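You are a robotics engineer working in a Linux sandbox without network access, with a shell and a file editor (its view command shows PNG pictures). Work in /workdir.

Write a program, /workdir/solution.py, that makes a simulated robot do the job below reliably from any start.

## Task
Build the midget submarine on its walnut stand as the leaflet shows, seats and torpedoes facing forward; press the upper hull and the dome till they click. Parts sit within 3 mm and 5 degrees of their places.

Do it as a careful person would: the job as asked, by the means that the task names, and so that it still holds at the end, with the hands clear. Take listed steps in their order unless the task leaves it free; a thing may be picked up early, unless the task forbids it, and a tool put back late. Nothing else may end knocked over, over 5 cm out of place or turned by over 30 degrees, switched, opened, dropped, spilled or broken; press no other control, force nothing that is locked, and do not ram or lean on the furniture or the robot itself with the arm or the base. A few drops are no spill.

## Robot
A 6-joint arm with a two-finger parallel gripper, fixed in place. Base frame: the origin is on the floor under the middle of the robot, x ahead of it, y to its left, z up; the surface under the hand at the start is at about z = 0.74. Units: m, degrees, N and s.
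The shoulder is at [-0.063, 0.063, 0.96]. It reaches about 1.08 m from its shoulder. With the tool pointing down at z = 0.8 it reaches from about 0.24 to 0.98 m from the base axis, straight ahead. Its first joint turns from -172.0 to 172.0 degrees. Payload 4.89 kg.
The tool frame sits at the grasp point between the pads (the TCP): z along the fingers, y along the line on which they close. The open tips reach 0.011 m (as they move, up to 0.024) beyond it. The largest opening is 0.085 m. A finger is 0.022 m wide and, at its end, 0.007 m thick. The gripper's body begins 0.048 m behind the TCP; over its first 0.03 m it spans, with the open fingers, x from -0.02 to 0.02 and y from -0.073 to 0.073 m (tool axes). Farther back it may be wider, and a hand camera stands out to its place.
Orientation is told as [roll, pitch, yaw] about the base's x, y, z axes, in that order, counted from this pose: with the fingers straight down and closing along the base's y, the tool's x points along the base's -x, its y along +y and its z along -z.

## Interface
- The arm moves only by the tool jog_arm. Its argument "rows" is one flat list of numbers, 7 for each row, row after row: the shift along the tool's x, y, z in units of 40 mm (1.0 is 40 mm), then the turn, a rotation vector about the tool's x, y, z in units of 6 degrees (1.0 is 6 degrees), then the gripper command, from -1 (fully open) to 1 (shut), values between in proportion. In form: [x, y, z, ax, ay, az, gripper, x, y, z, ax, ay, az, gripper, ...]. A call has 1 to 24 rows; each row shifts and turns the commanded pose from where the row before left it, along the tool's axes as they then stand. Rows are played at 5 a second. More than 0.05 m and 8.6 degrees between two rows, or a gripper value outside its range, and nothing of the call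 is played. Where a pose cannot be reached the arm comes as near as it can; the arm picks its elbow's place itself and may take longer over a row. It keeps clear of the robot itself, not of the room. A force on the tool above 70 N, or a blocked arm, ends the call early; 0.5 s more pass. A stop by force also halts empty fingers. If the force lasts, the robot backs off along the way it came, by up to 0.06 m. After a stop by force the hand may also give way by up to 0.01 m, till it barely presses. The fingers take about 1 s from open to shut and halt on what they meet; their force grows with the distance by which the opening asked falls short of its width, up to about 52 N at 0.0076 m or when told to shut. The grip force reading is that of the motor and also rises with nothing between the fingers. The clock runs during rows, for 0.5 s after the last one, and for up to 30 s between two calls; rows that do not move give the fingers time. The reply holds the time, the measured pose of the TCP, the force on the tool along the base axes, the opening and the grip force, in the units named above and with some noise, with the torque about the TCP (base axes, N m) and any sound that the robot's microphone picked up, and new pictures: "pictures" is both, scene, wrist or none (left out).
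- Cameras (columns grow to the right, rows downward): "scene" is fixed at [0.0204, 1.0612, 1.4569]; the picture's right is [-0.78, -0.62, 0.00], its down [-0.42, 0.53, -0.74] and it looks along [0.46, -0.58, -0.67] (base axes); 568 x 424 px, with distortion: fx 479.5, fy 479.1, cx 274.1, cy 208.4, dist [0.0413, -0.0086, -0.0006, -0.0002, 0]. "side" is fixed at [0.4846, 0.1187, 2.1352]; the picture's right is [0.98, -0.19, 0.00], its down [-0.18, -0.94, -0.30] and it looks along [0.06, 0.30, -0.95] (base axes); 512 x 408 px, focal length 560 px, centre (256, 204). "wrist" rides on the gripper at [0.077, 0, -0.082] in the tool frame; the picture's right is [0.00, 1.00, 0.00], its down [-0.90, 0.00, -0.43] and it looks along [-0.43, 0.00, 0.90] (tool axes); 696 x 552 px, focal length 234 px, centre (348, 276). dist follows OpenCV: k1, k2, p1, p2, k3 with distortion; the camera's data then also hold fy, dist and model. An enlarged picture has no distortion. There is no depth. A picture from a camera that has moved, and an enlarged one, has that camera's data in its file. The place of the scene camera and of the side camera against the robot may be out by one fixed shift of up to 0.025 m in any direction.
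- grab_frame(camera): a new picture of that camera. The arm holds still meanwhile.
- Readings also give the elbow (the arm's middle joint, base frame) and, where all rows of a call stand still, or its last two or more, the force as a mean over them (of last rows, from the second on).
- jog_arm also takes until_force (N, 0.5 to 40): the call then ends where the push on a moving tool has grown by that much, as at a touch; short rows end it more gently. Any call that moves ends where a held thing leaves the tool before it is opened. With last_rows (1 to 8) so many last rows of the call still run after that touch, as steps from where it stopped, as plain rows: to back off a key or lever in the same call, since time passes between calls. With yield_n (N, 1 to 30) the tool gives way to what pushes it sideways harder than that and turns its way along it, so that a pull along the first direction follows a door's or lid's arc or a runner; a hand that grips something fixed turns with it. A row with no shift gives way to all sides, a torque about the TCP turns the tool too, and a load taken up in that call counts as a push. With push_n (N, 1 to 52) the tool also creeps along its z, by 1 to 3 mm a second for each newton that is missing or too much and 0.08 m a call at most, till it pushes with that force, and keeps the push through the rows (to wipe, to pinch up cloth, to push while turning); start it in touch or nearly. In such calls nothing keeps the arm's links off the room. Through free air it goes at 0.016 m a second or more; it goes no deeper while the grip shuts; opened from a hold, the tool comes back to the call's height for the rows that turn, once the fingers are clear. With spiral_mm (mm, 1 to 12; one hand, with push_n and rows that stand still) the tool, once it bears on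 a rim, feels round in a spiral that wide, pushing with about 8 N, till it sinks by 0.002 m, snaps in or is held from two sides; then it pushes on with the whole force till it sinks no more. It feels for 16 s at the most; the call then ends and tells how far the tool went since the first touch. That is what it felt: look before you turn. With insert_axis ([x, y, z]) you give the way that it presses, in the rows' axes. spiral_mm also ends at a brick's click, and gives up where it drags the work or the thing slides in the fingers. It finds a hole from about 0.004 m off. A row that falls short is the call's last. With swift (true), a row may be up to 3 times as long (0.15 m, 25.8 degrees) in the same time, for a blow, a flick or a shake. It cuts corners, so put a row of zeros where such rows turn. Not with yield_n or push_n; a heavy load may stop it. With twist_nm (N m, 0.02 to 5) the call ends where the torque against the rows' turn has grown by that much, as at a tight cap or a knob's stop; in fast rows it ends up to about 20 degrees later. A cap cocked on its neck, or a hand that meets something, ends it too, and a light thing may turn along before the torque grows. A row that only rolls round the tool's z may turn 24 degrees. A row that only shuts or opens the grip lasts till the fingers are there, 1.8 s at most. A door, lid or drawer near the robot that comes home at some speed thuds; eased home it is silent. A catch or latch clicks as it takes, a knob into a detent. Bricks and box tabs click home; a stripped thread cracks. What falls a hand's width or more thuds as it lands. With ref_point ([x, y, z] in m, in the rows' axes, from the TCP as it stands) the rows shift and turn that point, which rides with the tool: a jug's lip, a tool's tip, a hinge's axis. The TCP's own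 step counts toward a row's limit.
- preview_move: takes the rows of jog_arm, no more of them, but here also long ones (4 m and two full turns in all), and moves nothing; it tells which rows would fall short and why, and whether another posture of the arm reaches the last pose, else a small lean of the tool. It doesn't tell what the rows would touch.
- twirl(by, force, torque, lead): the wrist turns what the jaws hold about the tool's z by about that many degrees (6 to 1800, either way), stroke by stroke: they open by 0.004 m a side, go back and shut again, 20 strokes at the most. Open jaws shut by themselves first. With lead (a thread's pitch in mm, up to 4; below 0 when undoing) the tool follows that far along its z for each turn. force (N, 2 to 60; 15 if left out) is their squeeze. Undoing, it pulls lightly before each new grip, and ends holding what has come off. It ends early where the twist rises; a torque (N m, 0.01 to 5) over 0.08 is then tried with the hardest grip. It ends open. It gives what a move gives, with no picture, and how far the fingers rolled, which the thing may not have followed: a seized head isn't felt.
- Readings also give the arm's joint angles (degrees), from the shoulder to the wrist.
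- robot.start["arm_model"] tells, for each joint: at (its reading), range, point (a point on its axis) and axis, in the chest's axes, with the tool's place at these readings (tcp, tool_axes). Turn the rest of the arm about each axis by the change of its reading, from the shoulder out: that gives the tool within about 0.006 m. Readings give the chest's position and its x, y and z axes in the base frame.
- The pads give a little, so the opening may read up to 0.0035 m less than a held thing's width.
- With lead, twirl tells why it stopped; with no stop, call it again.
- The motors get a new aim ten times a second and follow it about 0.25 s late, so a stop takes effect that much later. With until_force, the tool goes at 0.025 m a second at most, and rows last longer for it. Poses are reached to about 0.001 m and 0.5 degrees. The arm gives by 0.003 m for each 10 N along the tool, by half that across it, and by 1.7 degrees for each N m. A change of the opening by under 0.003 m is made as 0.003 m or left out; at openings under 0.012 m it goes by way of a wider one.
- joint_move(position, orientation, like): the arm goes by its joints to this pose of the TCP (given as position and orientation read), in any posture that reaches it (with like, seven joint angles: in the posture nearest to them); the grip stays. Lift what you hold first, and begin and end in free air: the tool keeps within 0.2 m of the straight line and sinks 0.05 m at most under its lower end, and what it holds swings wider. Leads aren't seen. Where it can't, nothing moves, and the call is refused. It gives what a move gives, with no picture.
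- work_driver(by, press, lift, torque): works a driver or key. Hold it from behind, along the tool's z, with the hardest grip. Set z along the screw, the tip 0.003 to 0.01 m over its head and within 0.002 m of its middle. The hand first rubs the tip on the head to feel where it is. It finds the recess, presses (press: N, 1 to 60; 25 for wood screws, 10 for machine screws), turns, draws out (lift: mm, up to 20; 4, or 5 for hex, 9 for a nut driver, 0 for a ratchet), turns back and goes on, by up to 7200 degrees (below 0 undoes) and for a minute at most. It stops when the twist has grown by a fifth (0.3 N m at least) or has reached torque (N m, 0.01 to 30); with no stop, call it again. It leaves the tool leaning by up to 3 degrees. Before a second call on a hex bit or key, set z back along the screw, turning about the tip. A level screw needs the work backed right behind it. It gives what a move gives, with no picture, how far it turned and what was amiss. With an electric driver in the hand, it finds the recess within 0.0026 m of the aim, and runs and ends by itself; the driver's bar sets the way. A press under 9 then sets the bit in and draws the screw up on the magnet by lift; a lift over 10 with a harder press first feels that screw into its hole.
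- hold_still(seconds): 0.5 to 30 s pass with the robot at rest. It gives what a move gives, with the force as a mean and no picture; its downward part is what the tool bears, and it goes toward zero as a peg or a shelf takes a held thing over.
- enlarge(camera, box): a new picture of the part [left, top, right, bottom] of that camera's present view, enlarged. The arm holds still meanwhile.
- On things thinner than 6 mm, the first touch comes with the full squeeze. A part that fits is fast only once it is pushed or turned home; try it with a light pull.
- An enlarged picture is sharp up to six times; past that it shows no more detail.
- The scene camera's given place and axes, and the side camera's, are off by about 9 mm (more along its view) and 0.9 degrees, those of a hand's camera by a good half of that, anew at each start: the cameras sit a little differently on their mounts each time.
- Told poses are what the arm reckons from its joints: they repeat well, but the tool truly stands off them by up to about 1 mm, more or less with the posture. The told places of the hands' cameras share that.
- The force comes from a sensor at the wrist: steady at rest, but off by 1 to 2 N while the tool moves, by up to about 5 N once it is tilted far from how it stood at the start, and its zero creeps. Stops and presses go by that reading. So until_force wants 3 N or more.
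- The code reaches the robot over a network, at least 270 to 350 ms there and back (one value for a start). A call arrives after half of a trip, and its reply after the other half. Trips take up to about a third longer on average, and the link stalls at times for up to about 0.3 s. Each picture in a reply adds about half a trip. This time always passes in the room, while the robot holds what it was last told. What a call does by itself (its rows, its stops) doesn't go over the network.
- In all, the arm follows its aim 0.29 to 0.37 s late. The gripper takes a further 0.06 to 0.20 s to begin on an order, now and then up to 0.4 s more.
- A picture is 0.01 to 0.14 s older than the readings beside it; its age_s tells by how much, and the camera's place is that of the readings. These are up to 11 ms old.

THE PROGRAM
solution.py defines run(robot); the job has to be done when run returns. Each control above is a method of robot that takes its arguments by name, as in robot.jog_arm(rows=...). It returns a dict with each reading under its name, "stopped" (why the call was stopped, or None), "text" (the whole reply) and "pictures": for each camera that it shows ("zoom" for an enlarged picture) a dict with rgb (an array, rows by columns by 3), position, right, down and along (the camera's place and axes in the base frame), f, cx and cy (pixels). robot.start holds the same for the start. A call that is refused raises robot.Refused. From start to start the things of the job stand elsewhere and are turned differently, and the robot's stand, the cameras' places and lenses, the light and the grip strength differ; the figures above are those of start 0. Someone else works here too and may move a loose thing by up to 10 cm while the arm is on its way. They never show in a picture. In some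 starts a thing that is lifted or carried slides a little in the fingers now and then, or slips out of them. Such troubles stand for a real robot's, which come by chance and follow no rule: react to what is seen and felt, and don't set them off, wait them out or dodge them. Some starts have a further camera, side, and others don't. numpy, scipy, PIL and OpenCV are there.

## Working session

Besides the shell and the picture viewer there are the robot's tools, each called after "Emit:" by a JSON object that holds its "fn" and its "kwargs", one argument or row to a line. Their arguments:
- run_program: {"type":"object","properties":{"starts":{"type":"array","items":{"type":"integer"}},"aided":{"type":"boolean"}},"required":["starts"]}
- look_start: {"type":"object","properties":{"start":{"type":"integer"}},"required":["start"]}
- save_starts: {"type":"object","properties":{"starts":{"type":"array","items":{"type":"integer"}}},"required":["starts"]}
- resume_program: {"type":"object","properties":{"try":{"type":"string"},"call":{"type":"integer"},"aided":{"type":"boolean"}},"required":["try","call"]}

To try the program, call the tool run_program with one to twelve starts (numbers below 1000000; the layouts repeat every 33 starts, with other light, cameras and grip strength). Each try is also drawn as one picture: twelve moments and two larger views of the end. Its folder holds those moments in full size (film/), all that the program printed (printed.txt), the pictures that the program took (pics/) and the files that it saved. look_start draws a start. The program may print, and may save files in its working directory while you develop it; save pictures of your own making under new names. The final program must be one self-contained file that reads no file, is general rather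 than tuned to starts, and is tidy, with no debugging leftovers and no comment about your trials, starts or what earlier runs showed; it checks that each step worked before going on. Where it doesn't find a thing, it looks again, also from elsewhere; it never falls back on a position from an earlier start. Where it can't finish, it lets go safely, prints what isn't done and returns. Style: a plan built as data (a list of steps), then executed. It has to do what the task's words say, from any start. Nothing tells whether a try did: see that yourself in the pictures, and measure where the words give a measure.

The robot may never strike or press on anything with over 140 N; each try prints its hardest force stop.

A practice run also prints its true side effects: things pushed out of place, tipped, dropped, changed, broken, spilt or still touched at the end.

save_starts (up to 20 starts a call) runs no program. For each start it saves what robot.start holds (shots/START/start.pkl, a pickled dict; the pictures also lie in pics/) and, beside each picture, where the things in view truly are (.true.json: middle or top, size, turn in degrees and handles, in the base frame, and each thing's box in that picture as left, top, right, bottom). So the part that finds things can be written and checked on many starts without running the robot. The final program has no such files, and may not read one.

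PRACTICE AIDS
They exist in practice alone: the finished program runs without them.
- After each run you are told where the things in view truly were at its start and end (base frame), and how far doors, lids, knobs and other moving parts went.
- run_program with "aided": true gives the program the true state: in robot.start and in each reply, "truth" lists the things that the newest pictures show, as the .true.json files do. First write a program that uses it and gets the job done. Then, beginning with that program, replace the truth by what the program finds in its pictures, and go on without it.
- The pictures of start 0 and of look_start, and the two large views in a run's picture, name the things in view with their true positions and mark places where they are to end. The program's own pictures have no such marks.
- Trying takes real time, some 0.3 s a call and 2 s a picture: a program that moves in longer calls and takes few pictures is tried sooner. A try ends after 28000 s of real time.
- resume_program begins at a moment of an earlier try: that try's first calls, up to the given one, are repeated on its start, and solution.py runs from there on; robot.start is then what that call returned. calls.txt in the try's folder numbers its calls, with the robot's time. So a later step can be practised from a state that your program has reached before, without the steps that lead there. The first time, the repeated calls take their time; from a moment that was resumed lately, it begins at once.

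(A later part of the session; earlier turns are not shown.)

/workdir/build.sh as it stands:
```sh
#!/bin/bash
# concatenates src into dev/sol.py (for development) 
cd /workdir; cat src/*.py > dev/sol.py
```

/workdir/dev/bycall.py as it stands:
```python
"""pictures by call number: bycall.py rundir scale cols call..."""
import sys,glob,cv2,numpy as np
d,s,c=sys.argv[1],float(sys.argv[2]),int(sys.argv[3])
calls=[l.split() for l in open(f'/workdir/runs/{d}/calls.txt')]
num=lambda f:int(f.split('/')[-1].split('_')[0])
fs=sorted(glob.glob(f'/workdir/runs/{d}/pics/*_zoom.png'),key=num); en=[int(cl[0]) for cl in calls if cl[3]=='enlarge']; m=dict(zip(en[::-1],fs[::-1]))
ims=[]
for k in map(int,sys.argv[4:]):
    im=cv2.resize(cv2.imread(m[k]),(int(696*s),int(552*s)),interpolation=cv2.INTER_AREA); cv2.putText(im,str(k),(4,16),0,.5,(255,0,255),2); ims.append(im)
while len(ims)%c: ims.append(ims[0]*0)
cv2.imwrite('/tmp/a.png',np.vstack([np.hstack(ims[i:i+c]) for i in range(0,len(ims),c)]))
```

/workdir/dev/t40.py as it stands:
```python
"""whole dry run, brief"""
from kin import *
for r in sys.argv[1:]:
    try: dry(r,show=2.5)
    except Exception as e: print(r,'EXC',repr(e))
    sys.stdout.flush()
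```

```bash
cd /workdir; awk '{printf "%s:%s%s ", $1,$2,substr($4,1,1)}' runs/047_start7013/calls.txt | tr ' ' '\n' | sed -n '425,456p;498,516p' | tr '\n' ' '; echo; awk '{printf "%s:%s%s ", $1,$2,substr($4,1,1)}' runs/047_start7026/calls.txt | tr ' ' '\n' | sed -n '340,428p' | tr '\n' ' '; echo;  awk '{printf "%s:%s%s ", $1,$2,substr($4,1,1)}' runs/047_start7011/calls.txt | tr ' ' '\n' | sed -n '680,728p;755,792p' | tr '\n' ' '; echo;  awk '{printf "%s:%s%s ", $1,$2,substr($4,1,1)}' runs/047_start7012/calls.txt | tr ' ' '\n' | sed -n '80,125p;152,200p' | tr '\n' ' '
```

```text
425:1022.6j 426:1026.2j 427:1026.5e 428:1031.1j 429:1031.5e 430:1035.6j 431:1035.9e 432:1040.1j 433:1040.4e 434:1046.4j 435:1048.8j 436:1049.1e 437:1052.4j 438:1052.8e 439:1056.3j 440:1056.7e 441:1061.0j 442:1066.8j 443:1068.8j 444:1069.2e 445:1071.9j 446:1073.5j 447:1076.0j 448:1080.4j 449:1080.8e 450:1085.4j 451:1085.8e 452:1089.0j 453:1089.3e 454:1092.9j 455:1093.3e 456:1093.8e 498:1195.7j 499:1198.1j 500:1198.5e 501:1202.0j 502:1202.4e 503:1207.3j 504:1207.7e 505:1211.2j 506:1211.7e 507:1216.1j 508:1221.2j 509:1221.6e 510:1224.3j 511:1226.3j 512:1228.1j 513:1234.4j 514:1235.5j 515:1235.8e 516:1236.8e 
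340:832.9j 341:838.7j 342:840.2j 343:841.8j 344:843.6j 345:845.8j 346:848.5j 347:848.9e 348:853.5j 349:854.0e 350:858.4j 351:858.8e 352:862.1j 353:862.5e 354:866.0j 355:871.7j 356:872.1e 357:874.9j 358:877.3j 359:879.9j 360:884.7j 361:885.0e 362:886.1e 363:886.8e 364:888.9j 365:893.3j 366:895.7j 367:897.5j 368:902.1j 369:904.5j 370:906.2j 371:910.7j 372:913.1j 373:913.7e 374:914.8e 375:916.8j 376:921.4j 377:923.8j 378:925.5j 379:927.3j 380:929.1j 381:933.7j 382:936.1j 383:937.9j 384:939.7j 385:941.5j 386:943.4j 387:948.1j 388:950.5j 389:950.9e 390:951.9e 391:954.0j 392:958.5j 393:960.9j 394:962.7j 395:964.4j 396:966.2j 397:970.8j 398:973.1j 399:974.9j 400:979.5j 401:982.0j 402:982.4e 403:983.4e 404:985.4j 405:987.1j 406:989.9j 407:991.7j 408:993.5j 409:998.1j 410:1000.5j 411:1002.3j 412:1006.9j 413:1009.3j 414:1015.3j 415:1018.4j 416:1018.7e 417:1023.0j 418:1024.8j 419:1026.8j 420:1032.1j 421:1032.5e 422:1038.5j 423:1040.2j 424:1040.6e 425:1045.4j 426:1045.8e 427:1048.8j 428:1049.3e 
680:1646.2e 681:1651.0j 682:1651.3e 683:1658.6j 684:1664.7j 685:1667.2j 686:1667.5e 687:1670.4j 688:1672.4j 689:1675.1j 690:1681.1j 691:1681.4e 692:1682.1e 693:1684.2j 694:1689.4j 695:1691.1j 696:1693.4j 697:1695.9j 698:1699.8j 699:1700.1e 700:1704.4j 701:1704.7e 702:1708.1j 703:1708.4e 704:1712.7j 705:1713.1e 706:1719.1j 707:1721.4j 708:1721.8e 709:1725.4j 710:1725.8e 711:1733.6j 712:1733.9e 713:1737.6j 714:1738.0e 715:1745.3j 716:1745.7e 717:1751.0j 718:1751.4e 719:1758.1j 720:1758.4e 721:1764.7j 722:1767.9j 723:1768.3e 724:1774.4j 725:1774.8e 726:1779.7j 727:1780.0e 728:1780.6e 755:1812.0e 756:1822.4j 757:1822.8e 758:1828.3j 759:1828.7e 760:1834.8j 761:1838.0j 762:1838.4e 763:1840.7j 764:1841.0e 765:1845.9j 766:1846.2e 767:1850.5j 768:1850.9e 769:1853.5j 770:1853.9e 771:1860.4j 772:1860.7e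 773:1864.8j 774:1865.2e 775:1874.6j 776:1875.0e 777:1879.5j 778:1879.9e 779:1883.1j 780:1883.4e 781:1889.6j 782:1892.1j 783:1892.4e 784:1895.8j 785:1896.2e 786:1900.8j 787:1901.2e 788:1905.7j 789:1906.0e 790:1909.7j 791:1910.0e 792:1921.1j 
80:160.9j 81:164.2j 82:164.5e 83:169.1j 84:169.4e 85:175.2j 86:175.6e 87:179.8j 88:180.2e 89:184.9j 90:187.8j 91:188.1e 92:190.9j 93:192.7j 94:195.4j 95:199.7j 96:200.0e 97:201.2e 98:204.7j 99:210.5j 100:214.5j 101:216.5j 102:218.5j 103:220.1j 104:221.9j 105:223.9j 106:225.9j 107:227.9j 108:230.4j 109:232.4j 110:234.0j 111:236.0j 112:238.2j 113:240.7j 114:241.0e 115:245.7j 116:246.0e 117:249.8j 118:250.2e 119:254.4j 120:254.7e 121:260.7j 122:262.1j 123:262.5e 124:265.9j 125:266.2e 152:296.8e 153:297.3e 154:306.6j 155:306.9e 156:311.3j 157:311.7e 158:317.0j 159:317.3e 160:321.1j 161:321.4e 162:325.1j 163:325.4e 164:328.7j 165:329.1e 166:333.1j 167:333.4e 168:337.6j 169:339.8j 170:340.1e 171:342.9j 172:345.6j 173:348.2j 174:350.9j 175:351.2e 176:352.5e 177:354.5j 178:358.3j 179:364.1j 180:368.1j 181:370.1j 182:371.7j 183:373.5j 184:375.1j 185:377.1j 186:379.1j 187:381.1j 188:383.1j 189:384.7j 190:386.3j 191:388.3j 192:389.9j 193:391.5j 194:393.3j 195:395.3j 196:397.7j 197:398.1e 198:401.7j 199:402.0e 200:407.5j 
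```

```bash
cd /workdir/dev; python bycall.py 047_start7013 .4 5 438 440 444 449 451 504 506 509 515 516; cp /tmp/a.png /tmp/b.png; python bycall.py 047_start7026 .4 5 351 353 356 361 362 373 374 389 390 402
```

```text
(no output)
```

View /tmp/b.png

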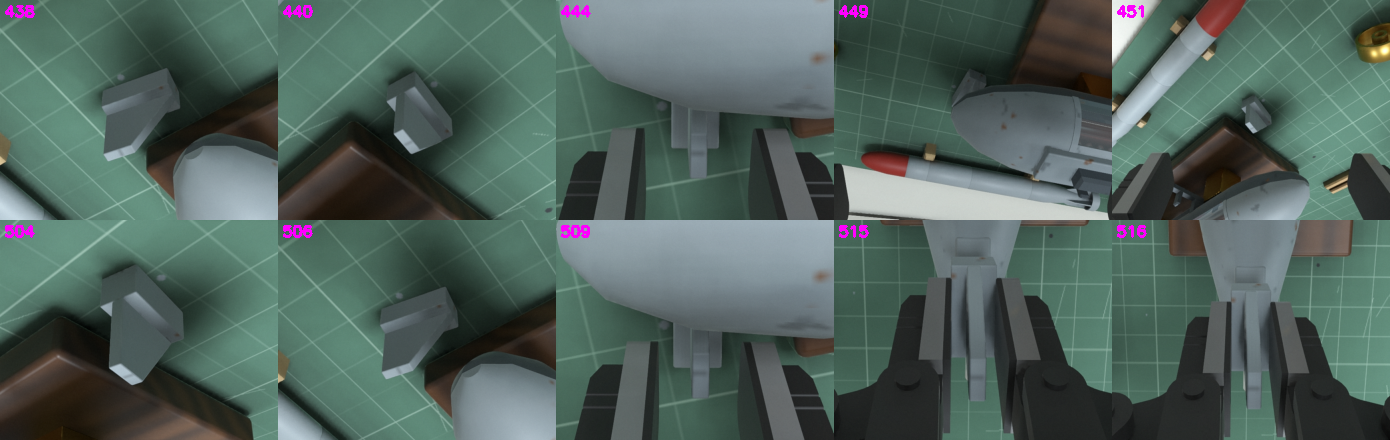

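View /tmp/a.png

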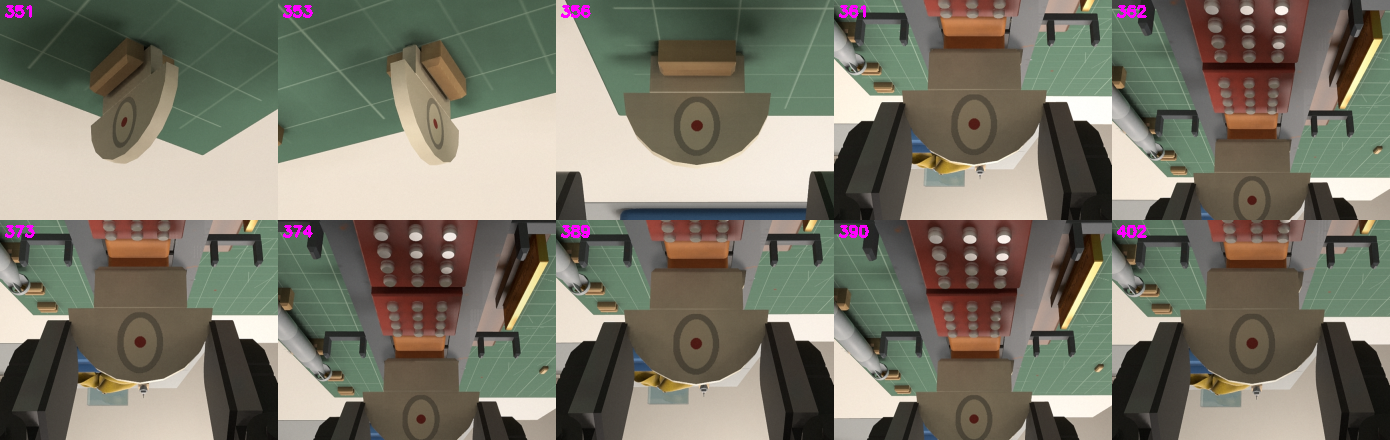

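```bash
cd /workdir/dev; R=$(cat /tmp/lays | sed 's/026_start9 //'); OMP_NUM_THREADS=1 python t40.py $(echo $R | cut -d' ' -f15-) > /tmp/d2 2>&1; while pgrep -f t40.py >/dev/null; do sleep 5; done; cat /tmp/d1 /tmp/d2 | grep -v "RESULT\|square\|hidden" | cut -c1-330
```

```text
Still running in the background as job /tmp/bash_jobs.1000/21a4e8187173 (pid 20931).
```

```bash
cat /tmp/bash_jobs.1000/21a4e8187173/stdout
```

```text
036_start3333 left 0 rows 846s cpu 116s battery*(14.9 45>44 w25/35) battery(4.9 45>45 w25/35) bulkhead(3.3 29>30 w39/49) tail fin*(26.8 23>23 w12/23) tail fin*(15.0 51>59 w12/23) periscope(3.8 39>45 w10/21)
027_start1 left 0 rows 772s cpu 47s motor(4.8 44>45 w21/31) battery*(14.0 44>45 w25/35) battery(4.9 45>45 w25/35)
038_start6008 left 0 rows 812s cpu 56s engine*(5.7 15>14 w35/45) battery*(14.0 45>45 w25/35) battery(4.9 44>44 w25/35) dome*(45.8 39>45 w21/32)
036_start3336 left 0 rows 790s cpu 49s seat*(16.5 45>46 w25/35) seat(7.4 28>59 w21/31) bulkhead(3.3 29>29 w39/49) tail fin*(14.5 5>3 w28/38) tail fin(8.5 56>45 w28/38)
027_start4 left 0 rows 763s cpu 43s battery*(14.1 45>45 w25/35) battery(4.9 44>44 w25/35)
038_start6011 left 0 rows 824s cpu 51s battery*(14.0 45>44 w25/35) battery(4.9 45>45 w25/35) battery*(14.0 45>45 w25/35) battery(4.9 45>45 w25/35) seat*(6.5 14>14 w21/31)
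034_start3339 left 0 rows 823s cpu 56s battery*(14.0 45>44 w25/35) battery(5.0 45>44 w25/35) battery*(14.8 0>0 w27/37) battery*(9.6 45>44 w27/37)
027_start7 left 0 rows 765s cpu 49s engine*(9.7 45>45 w35/45)
038_start6014 left 0 rows 787s cpu 57s dome*(17.9 13>60 w21/32)
028_start3310 left 0 rows 799s cpu 49s dome*(49.7 26>60 w21/32) dome(2.8 44>14 w21/32)
038_start6017 left 0 rows 831s cpu 58s battery*(13.9 44>44 w25/35) battery(5.0 44>45 w25/35) seat*(12.7 16>14 w25/35) seat(7.5 29>60 w21/31) seat*(8.9 18>45 w21/31)
036_start3345 left 0 rows 775s cpu 32s battery*(9.7 0>0 w25/35) battery(4.9 45>45 w25/35)
036_start3346 left 0 rows 753s cpu 39s 
038_start6020 left 0 rows 756s cpu 38s battery*(9.7 0>0 w25/35) battery(4.9 45>44 w25/35) periscope(3.9 35>44 w10/21)
030_start3315 left 0 rows 834s cpu 59s battery*(14.1 45>44 w25/35) battery(5.0 45>45 w25/35) bulkhead(3.3 29>30 w39/49) dome*(46.0 40>44 w21/32)
036_start3349 left 0 rows 768s cpu 50s seat*(11.9 1>1 w25/35) seat(7.4 28>60 w21/31) dome(5.0 11>29 w21/32)
038_start6023 left 0 rows 812s cpu 60s motor(8.2 59>30 w21/31) engine*(14.9 0>0 w35/45) engine*(9.7 45>44 w35/45) seat(3.8 15>15 w21/26) bow casing*(14.7 0>0 w12/23) bow casing(8.7 60>30 w61/72)
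030_start3318 left 0 rows 754s cpu 44s battery*(10.7 29>60 w27/37)
036_start3352 left 0 rows 805s cpu 46s battery*(15.1 2>0 w27/37) battery*(9.7 45>44 w27/37) seat(3.3 14>15 w21/31)
038_start6026 left 0 rows 844s cpu 62s battery*(14.0 45>44 w25/35) battery(5.0 45>44 w25/35) battery*(14.9 1>0 w27/37) battery*(9.7 45>45 w27/37) bow casing*(14.8 1>0 w12/23) bow casing(8.8 59>29 w61/72)
030_start3321 left 0 rows 759s cpu 42s engine*(7.6 29>30 w25/35) battery(4.8 44>45 w25/35)
029_start3322 left 0 rows 777s cpu 55s seat(6.9 25>60 w21/31) dome*(14.3 40>45 w21/32)
038_start6029 left 0 rows 836s cpu 102s nameplate*(36.1 41>44 w70/80) nameplate(12.0 44>45 w70/80) battery*(14.1 45>45 w25/35) battery(4.9 45>45 w25/35)
030_start3324 left 0 rows 772s cpu 79s tail fin*(19.8 9>11 w28/38) tail fin(13.5 56>44 w28/38)
029_start3326 left 0 rows 811s cpu 45s motor(7.5 33>60 w21/31) battery*(14.0 45>44 w25/35) battery(4.9 45>45 w25/35) seat*(16.8 2>60 w25/35) seat(7.6 29>59 w21/31)
027_start27 left 0 rows 761s cpu 42s conning tower*(17.7 0>0 w38/48) conning tower(9.1 44>44 w82/85)
029_start3329 left 0 rows 765s cpu 45s motor(3.6 15>14 w21/26) battery*(14.0 45>44 w25/35) battery(4.9 45>45 w25/35) propeller(6.5 30>59 w29/40)
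```

```bash
cd /workdir/dev; awk '{printf "%s:%s%s ", $1,$2,substr($4,1,1)}' ../runs/047_start7026/calls.txt | tr ' ' '\n' | sed -n '300,340p;455,500p' | tr '\n' ' '; python - <<'E'
import subprocess
E
python bycall.py 047_start7026 .66 3 361 373 389 402 362 363
```

```text
300:736.9e 301:741.1j 302:742.9j 303:744.9j 304:749.2j 305:749.7e 306:754.3j 307:754.7e 308:760.5j 309:763.7j 310:764.1e 311:766.9j 312:769.4j 313:772.1j 314:776.8j 315:777.2e 316:778.4e 317:780.5j 318:782.3j 319:787.6j 320:789.2j 321:790.8j 322:793.0j 323:795.3j 324:795.7e 325:800.3j 326:800.8e 327:805.7j 328:806.1e 329:810.1j 330:810.5e 331:814.5j 332:816.9j 333:817.4e 334:820.1j 335:822.7j 336:825.3j 337:829.4j 338:829.8e 339:830.9e 340:832.9j 455:1082.3e 456:1082.9e 457:1092.0j 458:1092.5e 459:1097.0j 460:1097.4e 461:1101.6j 462:1102.0e 463:1104.2j 464:1104.5e 465:1109.2j 466:1109.6e 467:1114.1j 468:1114.5e 469:1118.1j 470:1118.5e 471:1130.0j 472:1130.4e 473:1134.7j 474:1135.2e 475:1138.8j 476:1143.6j 477:1144.1e 478:1146.9j 479:1149.4j 480:1152.0j 481:1156.0j 482:1156.4e 483:1157.5e 484:1159.5j 485:1165.4j 486:1167.2j 487:1168.8j 488:1170.4j 489:1172.0j 490:1173.6j 491:1175.9j 492:1179.1j 493:1179.5e 494:1184.1j 495:1184.5e 496:1187.3j 497:1187.7e 498:1191.9j 499:1192.3e 500:1198.4j 
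```

View /tmp/a.png

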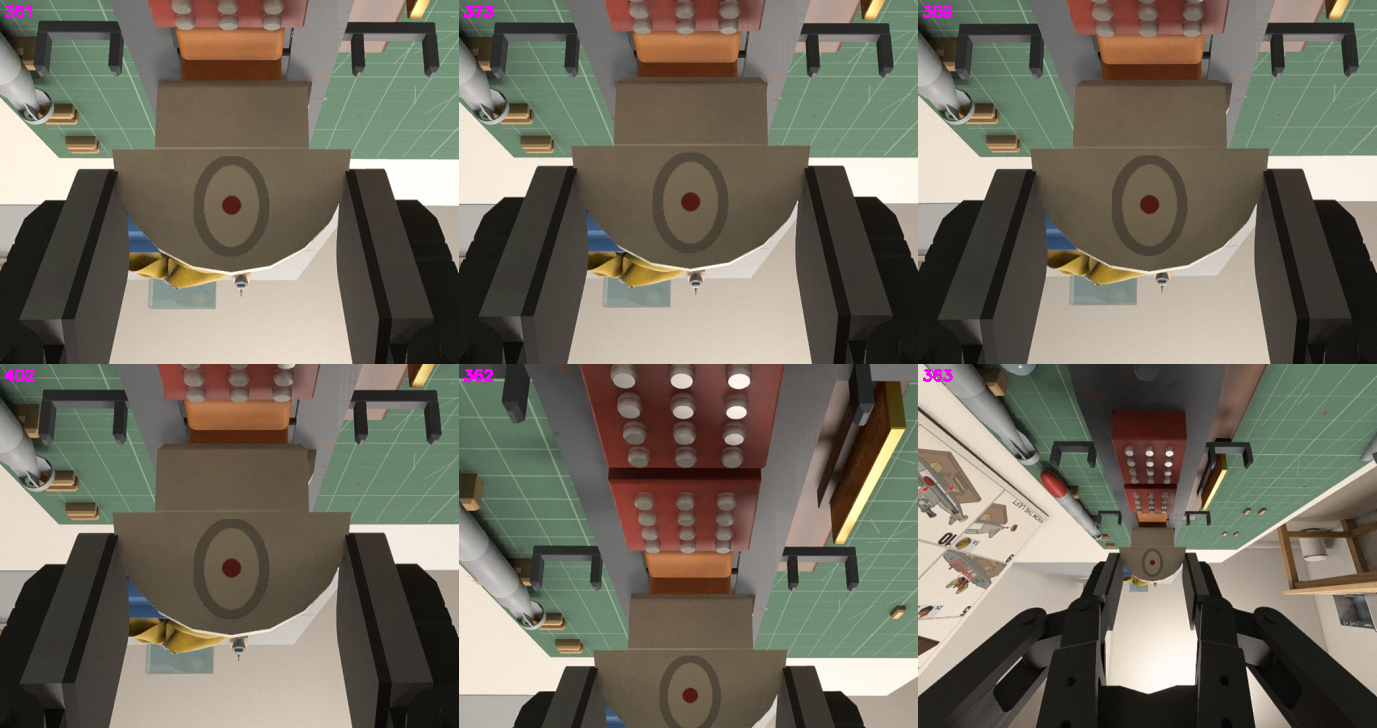

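Emit:
{"fn": "save_starts", "kwargs": {
  "starts": [7026,7000,7018,7022]
}}

```text
shots/7026: start.pkl, pics/000_scene.true.json, pics/000_wrist.true.json, pics/000_side.true.json
shots/7000: start.pkl, pics/000_scene.true.json, pics/000_wrist.true.json, pics/000_side.true.json
shots/7018: start.pkl, pics/000_scene.true.json, pics/000_wrist.true.json, pics/000_side.true.json
shots/7022: start.pkl, pics/000_scene.true.json, pics/000_wrist.true.json, pics/000_side.true.json
```

```bash
cd /workdir; ./build.sh && cp dev/sol.py solution.py && cp solution.py dev/solution_v051.py && python -c "import ast;ast.parse(open('solution.py').read())" && diff dev/solution_v045.py solution.py | grep -c '^[<>]'; awk 'length>130' solution.py | wc -l
```

```text
29
3
```

Emit:
{"fn": "run_program", "kwargs": {
  "starts": [7046,7014,7016,7017,7019,7020,7021,7023]
}}

```text
start 7046: the program ran to its end; ended at 2116 s after 898 calls; force stops 0; side effects: none; picture: runs/052_start7046/film.png
truly, at the start (base frame, m): lower hull middle [0.235, 0.494, 0.77], turned -45.0 degrees; blue electric motor middle [0.215, 0.774, 0.752], turned 161.0 degrees; green diesel engine middle [0.358, 0.834, 0.753], turned -74.0 degrees; cream bulkhead middle [0.376, 0.723, 0.766], turned -45.0 degrees; crew seat middle [0.337, 0.731, 0.764], turned 104.0 degrees; red battery bank middle [0.329, 0.66, 0.762], turned 148.0 degrees; cream bulkhead middle [0.327, 0.772, 0.766], turned -45.0 degrees; crew seat middle [0.347, 0.579, 0.764], turned -129.0 degrees; red battery bank middle [0.26, 0.624, 0.762], turned 102.0 degrees; conning tower middle [0.601, 0.215, 0.769], turned -45.0 degrees; silver periscope middle [0.709, 0.284, 0.785], turned -45.0 degrees; black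 air mast middle [0.8, 0.245, 0.762], turned 176.0 degrees; bow casing middle [0.456, 0.144, 0.749], turned -35.0 degrees; tail fin middle [0.607, 0.383, 0.767], turned -147.0 degrees; ring propeller middle [0.673, 0.303, 0.764], turned -153.0 degrees; red-nosed torpedo middle [0.478, 0.621, 0.765], turned -45.0 degrees
truly, at the end (base frame, m): lower hull middle [0.477, 0.47, 0.807], turned -45.0 degrees; blue electric motor middle [0.432, 0.515, 0.823], turned -45.0 degrees; green diesel engine middle [0.456, 0.491, 0.823], turned -45.0 degrees; cream bulkhead middle [0.472, 0.474, 0.825], turned -45.0 degrees; crew seat middle [0.502, 0.445, 0.823], turned -45.0 degrees; red battery bank middle [0.526, 0.42, 0.822], turned 135.0 degrees; cream bulkhead middle [0.513, 0.434, 0.825], turned -45.0 degrees; crew seat middle [0.484, 0.463, 0.823], turned -44.0 degrees; red battery bank middle [0.548, 0.398, 0.821], turned 135.0 degrees; conning tower middle [0.49, 0.457, 0.867], turned -45.0 degrees; silver periscope middle [0.51, 0.437, 0.901], turned -45.0 degrees; black air mast middle [0.47, 0.477, 0.888], turned 177.0 degrees; bow casing middle [0.547, 0.398, 0.855], turned -46.0 degrees; tail fin middle [0.387, 0.56, 0.856], turned -45.0 degrees; ring propeller middle [0.362, 0.585, 0.818], turned 135.0 degrees; red-nosed torpedo middle [0.456, 0.423, 0.806], turned -45.0 degrees
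nameplate: it slipped out of the fingers
engine: it slipped out of the fingers
propeller: the fingers met something on their way
The submarine is built.

start 7014: the program ran to its end; ended at 1758 s after 782 calls; force stops 0; side effects: none; picture: runs/052_start7014/film.png
truly, at the start (base frame, m): lower hull middle [0.305, 0.494, 0.77], turned -45.0 degrees; blue electric motor middle [0.355, 0.602, 0.764], turned -45.0 degrees; green diesel engine middle [0.419, 0.587, 0.764], turned -76.0 degrees; cream bulkhead middle [0.447, 0.723, 0.766], turned -45.0 degrees; crew seat middle [0.298, 0.629, 0.764], turned 57.0 degrees; red battery bank middle [0.341, 0.83, 0.753], turned -119.0 degrees; cream bulkhead middle [0.397, 0.772, 0.766], turned -45.0 degrees; crew seat middle [0.391, 0.65, 0.764], turned 2.0 degrees; red battery bank middle [0.331, 0.738, 0.762], turned 78.0 degrees; conning tower middle [0.889, 0.27, 0.769], turned -133.0 degrees; silver periscope middle [0.779, 0.284, 0.785], turned -45.0 degrees; black air mast middle [0.711, 0.224, 0.772], turned -5.0 degrees; bow casing middle [0.713, 0.353, 0.756], turned 21.0 degrees; tail fin middle [0.721, 0.153, 0.767], turned 116.0 degrees; ring propeller middle [0.733, 0.253, 0.764], turned -132.0 degrees; red-nosed torpedo middle [0.549, 0.621, 0.765], turned -45.0 degrees
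truly, at the end (base frame, m): lower hull middle [0.545, 0.47, 0.807], turned -45.0 degrees; blue electric motor middle [0.5, 0.514, 0.823], turned -45.0 degrees; green diesel engine middle [0.523, 0.491, 0.823], turned -45.0 degrees; cream bulkhead middle [0.541, 0.474, 0.825], turned -45.0 degrees; crew seat middle [0.57, 0.445, 0.823], turned -45.0 degrees; red battery bank middle [0.617, 0.397, 0.821], turned 135.0 degrees; cream bulkhead middle [0.582, 0.433, 0.825], turned -45.0 degrees; crew seat middle [0.552, 0.463, 0.823], turned -45.0 degrees; red battery bank middle [0.595, 0.419, 0.822], turned 135.0 degrees; conning tower middle [0.558, 0.456, 0.867], turned -45.0 degrees; silver periscope middle [0.578, 0.437, 0.901], turned -79.0 degrees; black air mast middle [0.539, 0.477, 0.888], turned -3.0 degrees; bow casing middle [0.617, 0.398, 0.855], turned -45.0 degrees; tail fin middle [0.455, 0.559, 0.856], turned -45.0 degrees; ring propeller middle [0.429, 0.585, 0.818], turned 135.0 degrees; red-nosed torpedo middle [0.525, 0.422, 0.806], turned -45.0 degrees
lower hull: it does not sit in its place
The submarine is built.

start 7016: the program ran to its end; ended at 1669 s after 711 calls; force stops 0; side effects: none; picture: runs/052_start7016/film.png
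truly, at the start (base frame, m): lower hull middle [0.199, 0.529, 0.77], turned -45.0 degrees; blue electric motor middle [0.283, 0.587, 0.764], turned 19.0 degrees; green diesel engine middle [0.313, 0.635, 0.764], turned 80.0 degrees; cream bulkhead middle [0.341, 0.758, 0.766], turned -45.0 degrees; crew seat middle [0.352, 0.692, 0.764], turned 94.0 degrees; red battery bank middle [0.146, 0.72, 0.762], turned -76.0 degrees; cream bulkhead middle [0.291, 0.808, 0.766], turned -45.0 degrees; crew seat middle [0.209, 0.704, 0.764], turned -8.0 degrees; red battery bank middle [0.232, 0.872, 0.753], turned 51.0 degrees; conning tower middle [0.563, 0.351, 0.769], turned -127.0 degrees; silver periscope middle [0.673, 0.32, 0.785], turned -45.0 degrees; black air mast middle [0.59, 0.234, 0.772], turned -96.0 degrees; bow casing middle [0.67, 0.161, 0.749], turned -142.0 degrees; tail fin middle [0.649, 0.366, 0.767], turned 24.0 degrees; ring propeller middle [0.554, 0.257, 0.764], turned 154.0 degrees; red-nosed torpedo middle [0.443, 0.656, 0.765], turned -45.0 degrees
truly, at the end (base frame, m): lower hull middle [0.44, 0.506, 0.807], turned -45.0 degrees; blue electric motor middle [0.395, 0.55, 0.823], turned -45.0 degrees; green diesel engine middle [0.418, 0.528, 0.823], turned 135.0 degrees; cream bulkhead middle [0.435, 0.511, 0.825], turned -45.0 degrees; crew seat middle [0.446, 0.5, 0.823], turned -45.0 degrees; red battery bank middle [0.49, 0.456, 0.822], turned -45.0 degrees; cream bulkhead middle [0.477, 0.47, 0.825], turned -45.0 degrees; crew seat middle [0.465, 0.482, 0.823], turned -45.0 degrees; red battery bank middle [0.512, 0.435, 0.821], turned -45.0 degrees; conning tower middle [0.453, 0.494, 0.867], turned -45.0 degrees; silver periscope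 middle [0.473, 0.475, 0.901], turned -47.0 degrees; black air mast middle [0.433, 0.514, 0.888], turned -95.0 degrees; bow casing middle [0.511, 0.435, 0.855], turned -45.0 degrees; tail fin middle [0.35, 0.596, 0.856], turned -44.0 degrees; ring propeller middle [0.324, 0.621, 0.818], turned 135.0 degrees; red-nosed torpedo middle [0.419, 0.459, 0.806], turned -45.0 degrees
The submarine is built.

start 7017: the program ran to its end; ended at 1794 s after 757 calls; force stops 0; side effects: none; picture: runs/052_start7017/film.png
truly, at the start (base frame, m): lower hull middle [0.376, 0.494, 0.77], turned -45.0 degrees; blue electric motor middle [0.414, 0.819, 0.758], turned -150.0 degrees; green diesel engine middle [0.514, 0.588, 0.764], turned 26.0 degrees; cream bulkhead middle [0.518, 0.723, 0.766], turned -45.0 degrees; crew seat middle [0.387, 0.692, 0.764], turned -96.0 degrees; red battery bank middle [0.408, 0.74, 0.762], turned -155.0 degrees; cream bulkhead middle [0.468, 0.772, 0.766], turned -45.0 degrees; crew seat middle [0.453, 0.689, 0.764], turned -134.0 degrees; red battery bank middle [0.31, 0.728, 0.754], turned -45.0 degrees; conning tower middle [0.66, 0.206, 0.769], turned -63.0 degrees; silver periscope middle [0.85, 0.284, 0.785], turned -45.0 degrees; black air mast middle [0.755, 0.256, 0.772], turned 87.0 degrees; bow casing middle [0.799, 0.116, 0.756], turned -45.0 degrees; tail fin middle [0.774, 0.202, 0.767], turned -115.0 degrees; ring propeller middle [0.74, 0.103, 0.764], turned -145.0 degrees; red-nosed torpedo middle [0.619, 0.621, 0.765], turned -45.0 degrees
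truly, at the end (base frame, m): lower hull middle [0.615, 0.47, 0.807], turned -45.0 degrees; blue electric motor middle [0.57, 0.514, 0.823], turned 135.0 degrees; green diesel engine middle [0.594, 0.491, 0.823], turned 135.0 degrees; cream bulkhead middle [0.611, 0.474, 0.825], turned -45.0 degrees; crew seat middle [0.64, 0.445, 0.823], turned -45.0 degrees; red battery bank middle [0.665, 0.42, 0.822], turned 135.0 degrees; cream bulkhead middle [0.652, 0.433, 0.825], turned -45.0 degrees; crew seat middle [0.622, 0.463, 0.823], turned -45.0 degrees; red battery bank middle [0.688, 0.398, 0.821], turned -45.0 degrees; conning tower middle [0.628, 0.457, 0.867], turned -44.0 degrees; silver periscope middle [0.648, 0.438, 0.901], turned -21.0 degrees; black air mast middle [0.608, 0.477, 0.888], turned 88.0 degrees; bow casing middle [0.686, 0.399, 0.855], turned -45.0 degrees; tail fin middle [0.524, 0.559, 0.856], turned -45.0 degrees; ring propeller middle [0.499, 0.585, 0.818], turned 135.0 degrees; red-nosed torpedo middle [0.595, 0.424, 0.806], turned -45.0 degrees
The submarine is built.

start 7019: the program ran to its end; ended at 1681 s after 707 calls; force stops 0; side effects: none; picture: runs/052_start7019/film.png
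truly, at the start (base frame, m): lower hull middle [0.204, 0.559, 0.77], turned -48.0 degrees; blue electric motor middle [0.311, 0.735, 0.764], turned 41.0 degrees; green diesel engine middle [0.25, 0.706, 0.764], turned -34.0 degrees; cream bulkhead middle [0.376, 0.793, 0.766], turned -45.0 degrees; crew seat middle [0.289, 0.873, 0.764], turned -51.0 degrees; red battery bank middle [0.359, 0.64, 0.762], turned -5.0 degrees; cream bulkhead middle [0.327, 0.843, 0.766], turned -45.0 degrees; crew seat middle [0.297, 0.659, 0.764], turned 68.0 degrees; red battery bank middle [0.231, 0.817, 0.762], turned -125.0 degrees; conning tower middle [0.601, 0.285, 0.769], turned -45.0 degrees; silver periscope middle [0.709, 0.355, 0.785], turned -45.0 degrees; black air mast middle [0.669, 0.444, 0.772], turned -154.0 degrees; bow casing middle [0.822, 0.345, 0.756], turned -12.0 degrees; tail fin middle [0.645, 0.205, 0.767], turned 5.0 degrees; ring propeller middle [0.75, 0.383, 0.764], turned -163.0 degrees; red-nosed torpedo middle [0.478, 0.692, 0.765], turned -45.0 degrees
truly, at the end (base frame, m): lower hull middle [0.475, 0.541, 0.807], turned -45.0 degrees; blue electric motor middle [0.43, 0.586, 0.823], turned -45.0 degrees; green diesel engine middle [0.453, 0.563, 0.823], turned -45.0 degrees; cream bulkhead middle [0.47, 0.546, 0.825], turned -45.0 degrees; crew seat middle [0.5, 0.516, 0.823], turned -45.0 degrees; red battery bank middle [0.525, 0.491, 0.822], turned -45.0 degrees; cream bulkhead middle [0.511, 0.505, 0.825], turned -45.0 degrees; crew seat middle [0.481, 0.534, 0.823], turned -45.0 degrees; red battery bank middle [0.547, 0.469, 0.821], turned -45.0 degrees; conning tower middle [0.488, 0.528, 0.867], turned -44.0 degrees; silver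 periscope middle [0.508, 0.509, 0.901], turned -46.0 degrees; black air mast middle [0.468, 0.548, 0.888], turned -151.0 degrees; bow casing middle [0.546, 0.47, 0.855], turned -45.0 degrees; tail fin middle [0.384, 0.631, 0.856], turned -45.0 degrees; ring propeller middle [0.359, 0.656, 0.818], turned 135.0 degrees; red-nosed torpedo middle [0.454, 0.494, 0.806], turned -45.0 degrees
starboard torpedo: it slipped out of the fingers
The submarine is built.

start 7020: the program ran to its end; ended at 1608 s after 668 calls; force stops 0; side effects: none; picture: runs/052_start7020/film.png
truly, at the start (base frame, m): lower hull middle [0.235, 0.494, 0.77], turned -45.0 degrees; blue electric motor middle [0.303, 0.566, 0.764], turned -177.0 degrees; green diesel engine middle [0.243, 0.639, 0.764], turned -133.0 degrees; cream bulkhead middle [0.376, 0.723, 0.766], turned -45.0 degrees; crew seat middle [0.438, 0.608, 0.764], turned -58.0 degrees; red battery bank middle [0.357, 0.593, 0.762], turned -35.0 degrees; cream bulkhead middle [0.327, 0.772, 0.766], turned -45.0 degrees; crew seat middle [0.214, 0.687, 0.764], turned -77.0 degrees; red battery bank middle [0.273, 0.679, 0.762], turned -10.0 degrees; conning tower middle [0.65, 0.157, 0.769], turned 126.0 degrees; silver periscope middle [0.709, 0.284, 0.785], turned -45.0 degrees; black air mast middle [0.759, 0.298, 0.772], turned -76.0 degrees; bow casing middle [0.637, 0.305, 0.756], turned -160.0 degrees; tail fin middle [0.836, 0.239, 0.745], turned 54.0 degrees; ring propeller middle [0.607, 0.435, 0.764], turned -135.0 degrees; red-nosed torpedo middle [0.478, 0.621, 0.765], turned -45.0 degrees
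truly, at the end (base frame, m): lower hull middle [0.475, 0.471, 0.807], turned -45.0 degrees; blue electric motor middle [0.431, 0.515, 0.823], turned 135.0 degrees; green diesel engine middle [0.454, 0.491, 0.823], turned -45.0 degrees; cream bulkhead middle [0.471, 0.475, 0.825], turned -45.0 degrees; crew seat middle [0.483, 0.464, 0.823], turned -44.0 degrees; red battery bank middle [0.526, 0.421, 0.822], turned -45.0 degrees; cream bulkhead middle [0.512, 0.434, 0.825], turned -45.0 degrees; crew seat middle [0.501, 0.446, 0.823], turned -45.0 degrees; red battery bank middle [0.547, 0.399, 0.821], turned -45.0 degrees; conning tower middle [0.489, 0.457, 0.867], turned -45.0 degrees; silver periscope middle [0.508, 0.438, 0.901], turned -47.0 degrees; black air mast middle [0.468, 0.478, 0.888], turned -74.0 degrees; bow casing middle [0.547, 0.399, 0.855], turned -45.0 degrees; tail fin middle [0.385, 0.56, 0.856], turned -46.0 degrees; ring propeller middle [0.36, 0.586, 0.818], turned 135.0 degrees; red-nosed torpedo middle [0.456, 0.423, 0.806], turned -45.0 degrees
The submarine is built.

start 7021: the program ran to its end; ended at 1518 s after 651 calls; force stops 0; side effects: none; picture: runs/052_start7021/film.png
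truly, at the start (base frame, m): lower hull middle [0.235, 0.635, 0.77], turned -45.0 degrees; blue electric motor middle [0.2, 0.794, 0.764], turned -172.0 degrees; green diesel engine middle [0.404, 0.757, 0.764], turned 13.0 degrees; cream bulkhead middle [0.376, 0.864, 0.766], turned -45.0 degrees; crew seat middle [0.308, 0.985, 0.754], turned -68.0 degrees; red battery bank middle [0.288, 0.747, 0.762], turned -33.0 degrees; cream bulkhead middle [0.327, 0.914, 0.766], turned -45.0 degrees; crew seat middle [0.251, 0.899, 0.764], turned 76.0 degrees; red battery bank middle [0.192, 0.874, 0.758], turned -80.0 degrees; conning tower middle [0.639, 0.485, 0.769], turned -70.0 degrees; silver periscope middle [0.709, 0.426, 0.785], turned -45.0 degrees; black air mast middle [0.778, 0.51, 0.762], turned 172.0 degrees; bow casing middle [0.61, 0.363, 0.756], turned 150.0 degrees; tail fin middle [0.823, 0.45, 0.767], turned -174.0 degrees; ring propeller middle [0.535, 0.446, 0.764], turned 128.0 degrees; red-nosed torpedo middle [0.478, 0.762, 0.765], turned -45.0 degrees
truly, at the end (base frame, m): lower hull middle [0.474, 0.611, 0.807], turned -45.0 degrees; blue electric motor middle [0.429, 0.655, 0.823], turned 135.0 degrees; green diesel engine middle [0.453, 0.632, 0.823], turned -45.0 degrees; cream bulkhead middle [0.469, 0.616, 0.825], turned -45.0 degrees; crew seat middle [0.499, 0.586, 0.823], turned -45.0 degrees; red battery bank middle [0.524, 0.561, 0.822], turned -45.0 degrees; cream bulkhead middle [0.511, 0.574, 0.825], turned -45.0 degrees; crew seat middle [0.481, 0.604, 0.823], turned -45.0 degrees; red battery bank middle [0.546, 0.538, 0.821], turned -45.0 degrees; conning tower middle [0.487, 0.597, 0.867], turned -45.0 degrees; silver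 periscope middle [0.507, 0.578, 0.901], turned -45.0 degrees; black air mast middle [0.467, 0.618, 0.888], turned 171.0 degrees; bow casing middle [0.545, 0.539, 0.855], turned -45.0 degrees; tail fin middle [0.384, 0.701, 0.856], turned -45.0 degrees; ring propeller middle [0.359, 0.726, 0.818], turned 135.0 degrees; red-nosed torpedo middle [0.453, 0.564, 0.806], turned -45.0 degrees
The submarine is built.

start 7023: the program ran to its end; ended at 1607 s after 698 calls; force stops 0; side effects: none; picture: runs/052_start7023/film.png
truly, at the start (base frame, m): lower hull middle [0.305, 0.494, 0.77], turned -45.0 degrees; blue electric motor middle [0.384, 0.545, 0.764], turned 135.0 degrees; green diesel engine middle [0.322, 0.619, 0.764], turned -57.0 degrees; cream bulkhead middle [0.447, 0.723, 0.766], turned -45.0 degrees; crew seat middle [0.443, 0.61, 0.764], turned -133.0 degrees; red battery bank middle [0.389, 0.632, 0.762], turned -134.0 degrees; cream bulkhead middle [0.397, 0.772, 0.766], turned -45.0 degrees; crew seat middle [0.454, 0.658, 0.764], turned -91.0 degrees; red battery bank middle [0.329, 0.76, 0.762], turned -56.0 degrees; conning tower middle [0.87, 0.207, 0.755], turned 49.0 degrees; silver periscope middle [0.779, 0.284, 0.785], turned -45.0 degrees; black air mast middle [0.911, 0.293, 0.772], turned -18.0 degrees; bow casing middle [0.692, 0.269, 0.756], turned -29.0 degrees; tail fin middle [0.728, 0.129, 0.767], turned 82.0 degrees; ring propeller middle [0.646, 0.223, 0.764], turned 67.0 degrees; red-nosed torpedo middle [0.549, 0.621, 0.765], turned -45.0 degrees
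truly, at the end (base frame, m): lower hull middle [0.547, 0.471, 0.807], turned -45.0 degrees; blue electric motor middle [0.502, 0.515, 0.823], turned 136.0 degrees; green diesel engine middle [0.526, 0.492, 0.823], turned -45.0 degrees; cream bulkhead middle [0.543, 0.475, 0.825], turned -44.0 degrees; crew seat middle [0.554, 0.464, 0.823], turned -44.0 degrees; red battery bank middle [0.598, 0.421, 0.822], turned -45.0 degrees; cream bulkhead middle [0.583, 0.434, 0.825], turned -45.0 degrees; crew seat middle [0.572, 0.446, 0.823], turned -45.0 degrees; red battery bank middle [0.62, 0.399, 0.821], turned -44.0 degrees; conning tower middle [0.56, 0.458, 0.867], turned -45.0 degrees; silver periscope middle [0.58, 0.439, 0.901], turned -79.0 degrees; black air mast middle [0.54, 0.478, 0.888], turned -18.0 degrees; bow casing middle [0.618, 0.4, 0.855], turned -45.0 degrees; tail fin middle [0.456, 0.56, 0.856], turned -45.0 degrees; ring propeller middle [0.431, 0.585, 0.818], turned -45.0 degrees; red-nosed torpedo middle [0.527, 0.423, 0.806], turned -45.0 degrees
The submarine is built.
```

```bash
cd /workdir; cmp solution.py dev/solution_v051.py && echo same; cat dev/ends2.py; python dev/ends2.py '052_*'
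```

```text
same
"""the widest of the last close-ups of runs"""
import sys,glob,cv2,json,numpy as np
ims=[]
for d in sorted(sum((glob.glob('/workdir/runs/'+p) for p in sys.argv[1:]),[])):
    fs=sorted(glob.glob(d+'/pics/*_zoom.png'),key=lambda f:int(f.split('/')[-1].split('_')[0]))[-9:]
    fs=[f for f in fs if json.load(open(f[:-3]+'json'))['f']<620][-2:]
    for f in fs:
        im=cv2.resize(cv2.imread(f),None,fx=.5,fy=.5,interpolation=cv2.INTER_AREA); cv2.putText(im,d.split('start')[-1],(5,22),0,.7,(255,0,255),2); ims.append(im)
while len(ims)%4: ims.append(ims[0]*0)
cv2.imwrite('/tmp/a.png',np.vstack([np.hstack(ims[i:i+4]) for i in range(0,len(ims),4)]))
```

View /tmp/a.png

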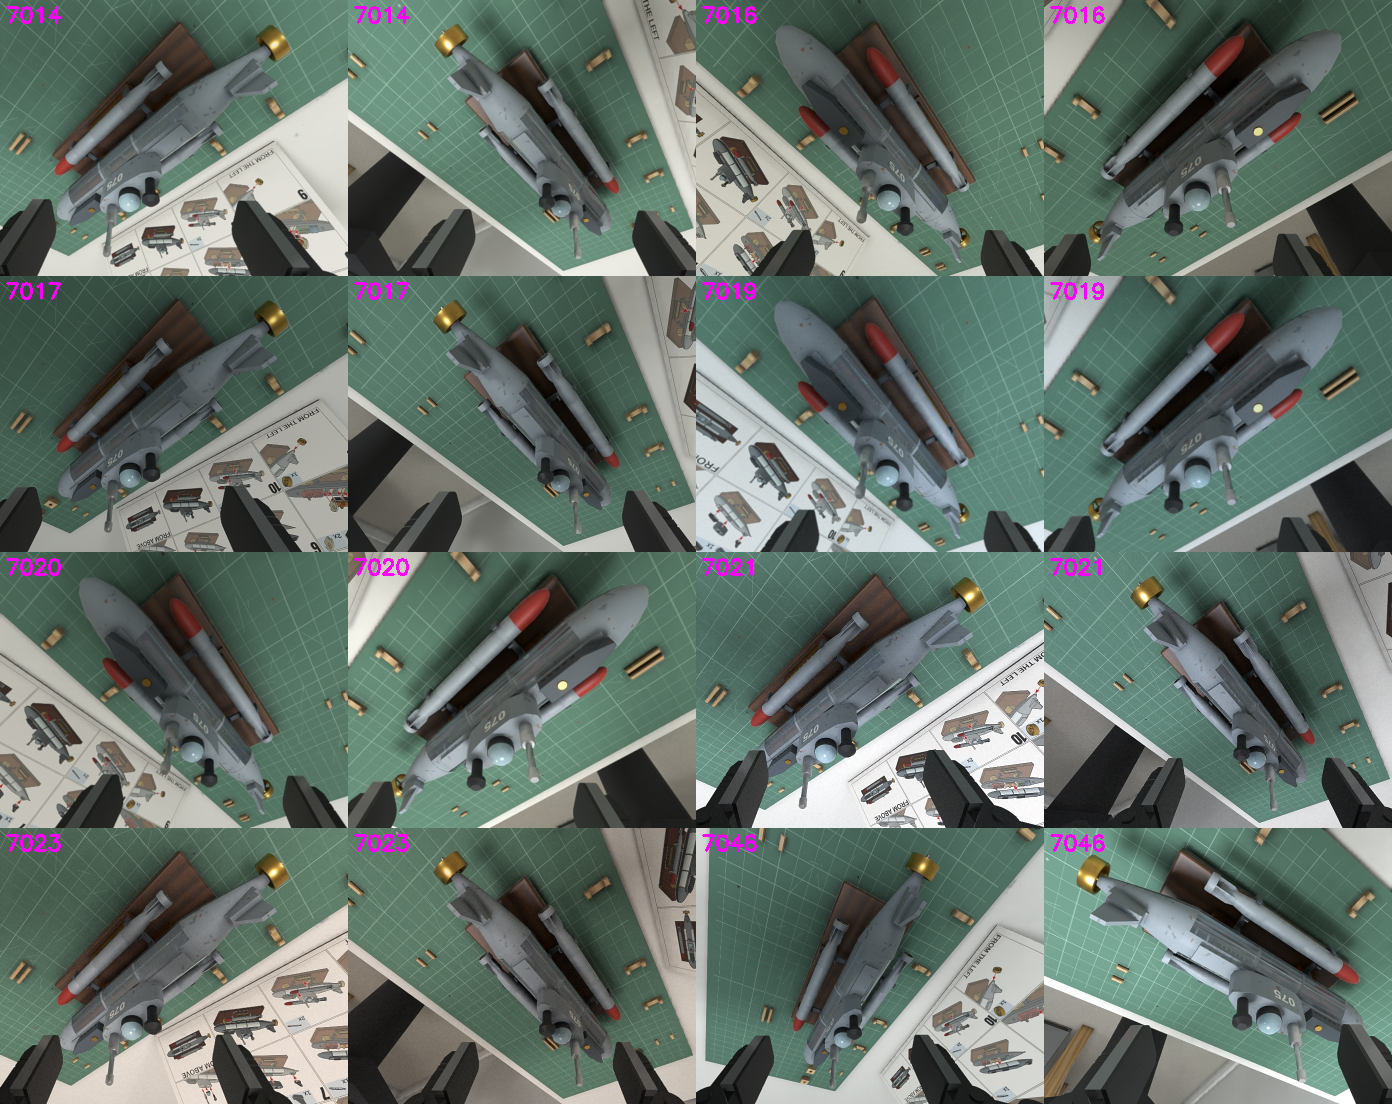

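```bash
cd /workdir; grep -n -i -E "(#|\"\"\").*\b(trial|runs?|start [0-9]|earlier|debug|todo|practice|layout)" solution.py; grep -n -E "open\(|pickle|imwrite|imread|truth|sys\.|os\." solution.py; grep -n "print(" solution.py; sed -n 1,18p solution.py; python -m pyflakes solution.py 2>&1 | head -5; python - <<'E'
import re,ast
s=open('/workdir/solution.py').read(); t=ast.parse(s)
names=[n.name for n in ast.walk(t) if isinstance(n,(ast.FunctionDef,ast.ClassDef))]+[x.id for n in t.body if isinstance(n,ast.Assign) for tg in n.targets for x in ast.walk(tg) if isinstance(x,ast.Name)]
print('unused',[n for n in set(names) if len(re.findall(r'\b'+n+r'\b',s))<2])
E
python - <<'E'
import glob,cv2,json,numpy as np
ims=[]
for d in sorted(glob.glob('/workdir/runs/052_*')):
    fs=sorted(glob.glob(d+'/pics/*_zoom.png'),key=lambda f:int(f.split('/')[-1].split('_')[0]))
    def brass(f):
        im=cv2.imread(f,cv2.IMREAD_REDUCED_COLOR_4); return im
    calls=[l.split() for l in open(d+'/calls.txt')]
    # the close-ups taken to check the plate: first pair after a view with the plate held over the stand
    ims.append((d,fs))
print([ (d[-4:],len(fs)) for d,fs in ims])
E
awk '{printf "%s%s ", $1,substr($4,1,1)}' runs/052_start7046/calls.txt | cut -d' ' -f55-175
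```

```text
1172:    """Improves poses by trial: the schedule gives the size of the steps and how many poses go on.
1699:# What the free jaws need: a choice of (room on each side of the part, cost), and a run back along the fingers.
2494:                print(f"{label}: {snag}")
2613:        print(f"Nothing is done: {trouble}.")
2618:    print(f"Not done: {', '.join(left)}." if left else "The submarine is built.")
"""Builds the midget submarine kit on its walnut stand.

Every part is known as a small solid model. The wrist camera, calibrated against the grid of the
cutting mat, finds each part by fitting that model to its pictures. Lengths are in millimetres.
"""

import contextlib
import copy
import itertools
from collections import Counter, namedtuple
from functools import cached_property, lru_cache

import cv2
import numpy as np
from scipy.optimize import least_squares
from scipy.spatial import ConvexHull
from scipy.spatial.distance import cdist
from scipy.spatial.transform import Rotation
python3.13: No module named pyflakes
unused []
[('7014', 246), ('7016', 215), ('7017', 248), ('7019', 235), ('7020', 205), ('7021', 197), ('7023', 203), ('7046', 312)]
55j 56e 57j 58e 59j 60j 61e 62j 63e 64j 65e 66j 67j 68j 69e 70j 71j 72j 73j 74j 75e 76j 77e 78j 79e 80j 81j 82e 83e 84j 85e 86e 87j 88e 89e 90j 91e 92e 93j 94e 95e 96j 97e 98e 99j 100e 101e 102j 103e 104e 105j 106e 107e 108j 109e 110e 111j 112e 113j 114e 115j 116e 117j 118e 119j 120e 121j 122j 123e 124j 125j 126j 127j 128e 129e 130j 131j 132j 133j 134j 135j 136j 137j 138j 139e 140j 141j 142e 143j 144e 145j 146e 147j 148j 149j 150e 151j 152j 153j 154j 155e 156e 157j 158j 159j 160j 161j 162j 163j 164j 165j 166j 167j 168j 169j 170j 171j 172j 173j 174j 175j
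```

```bash
cd /workdir/dev; python bycall.py 052_start7046 .45 4 63 65 69 120 123 128 139 142
```

```text
(no output)
```

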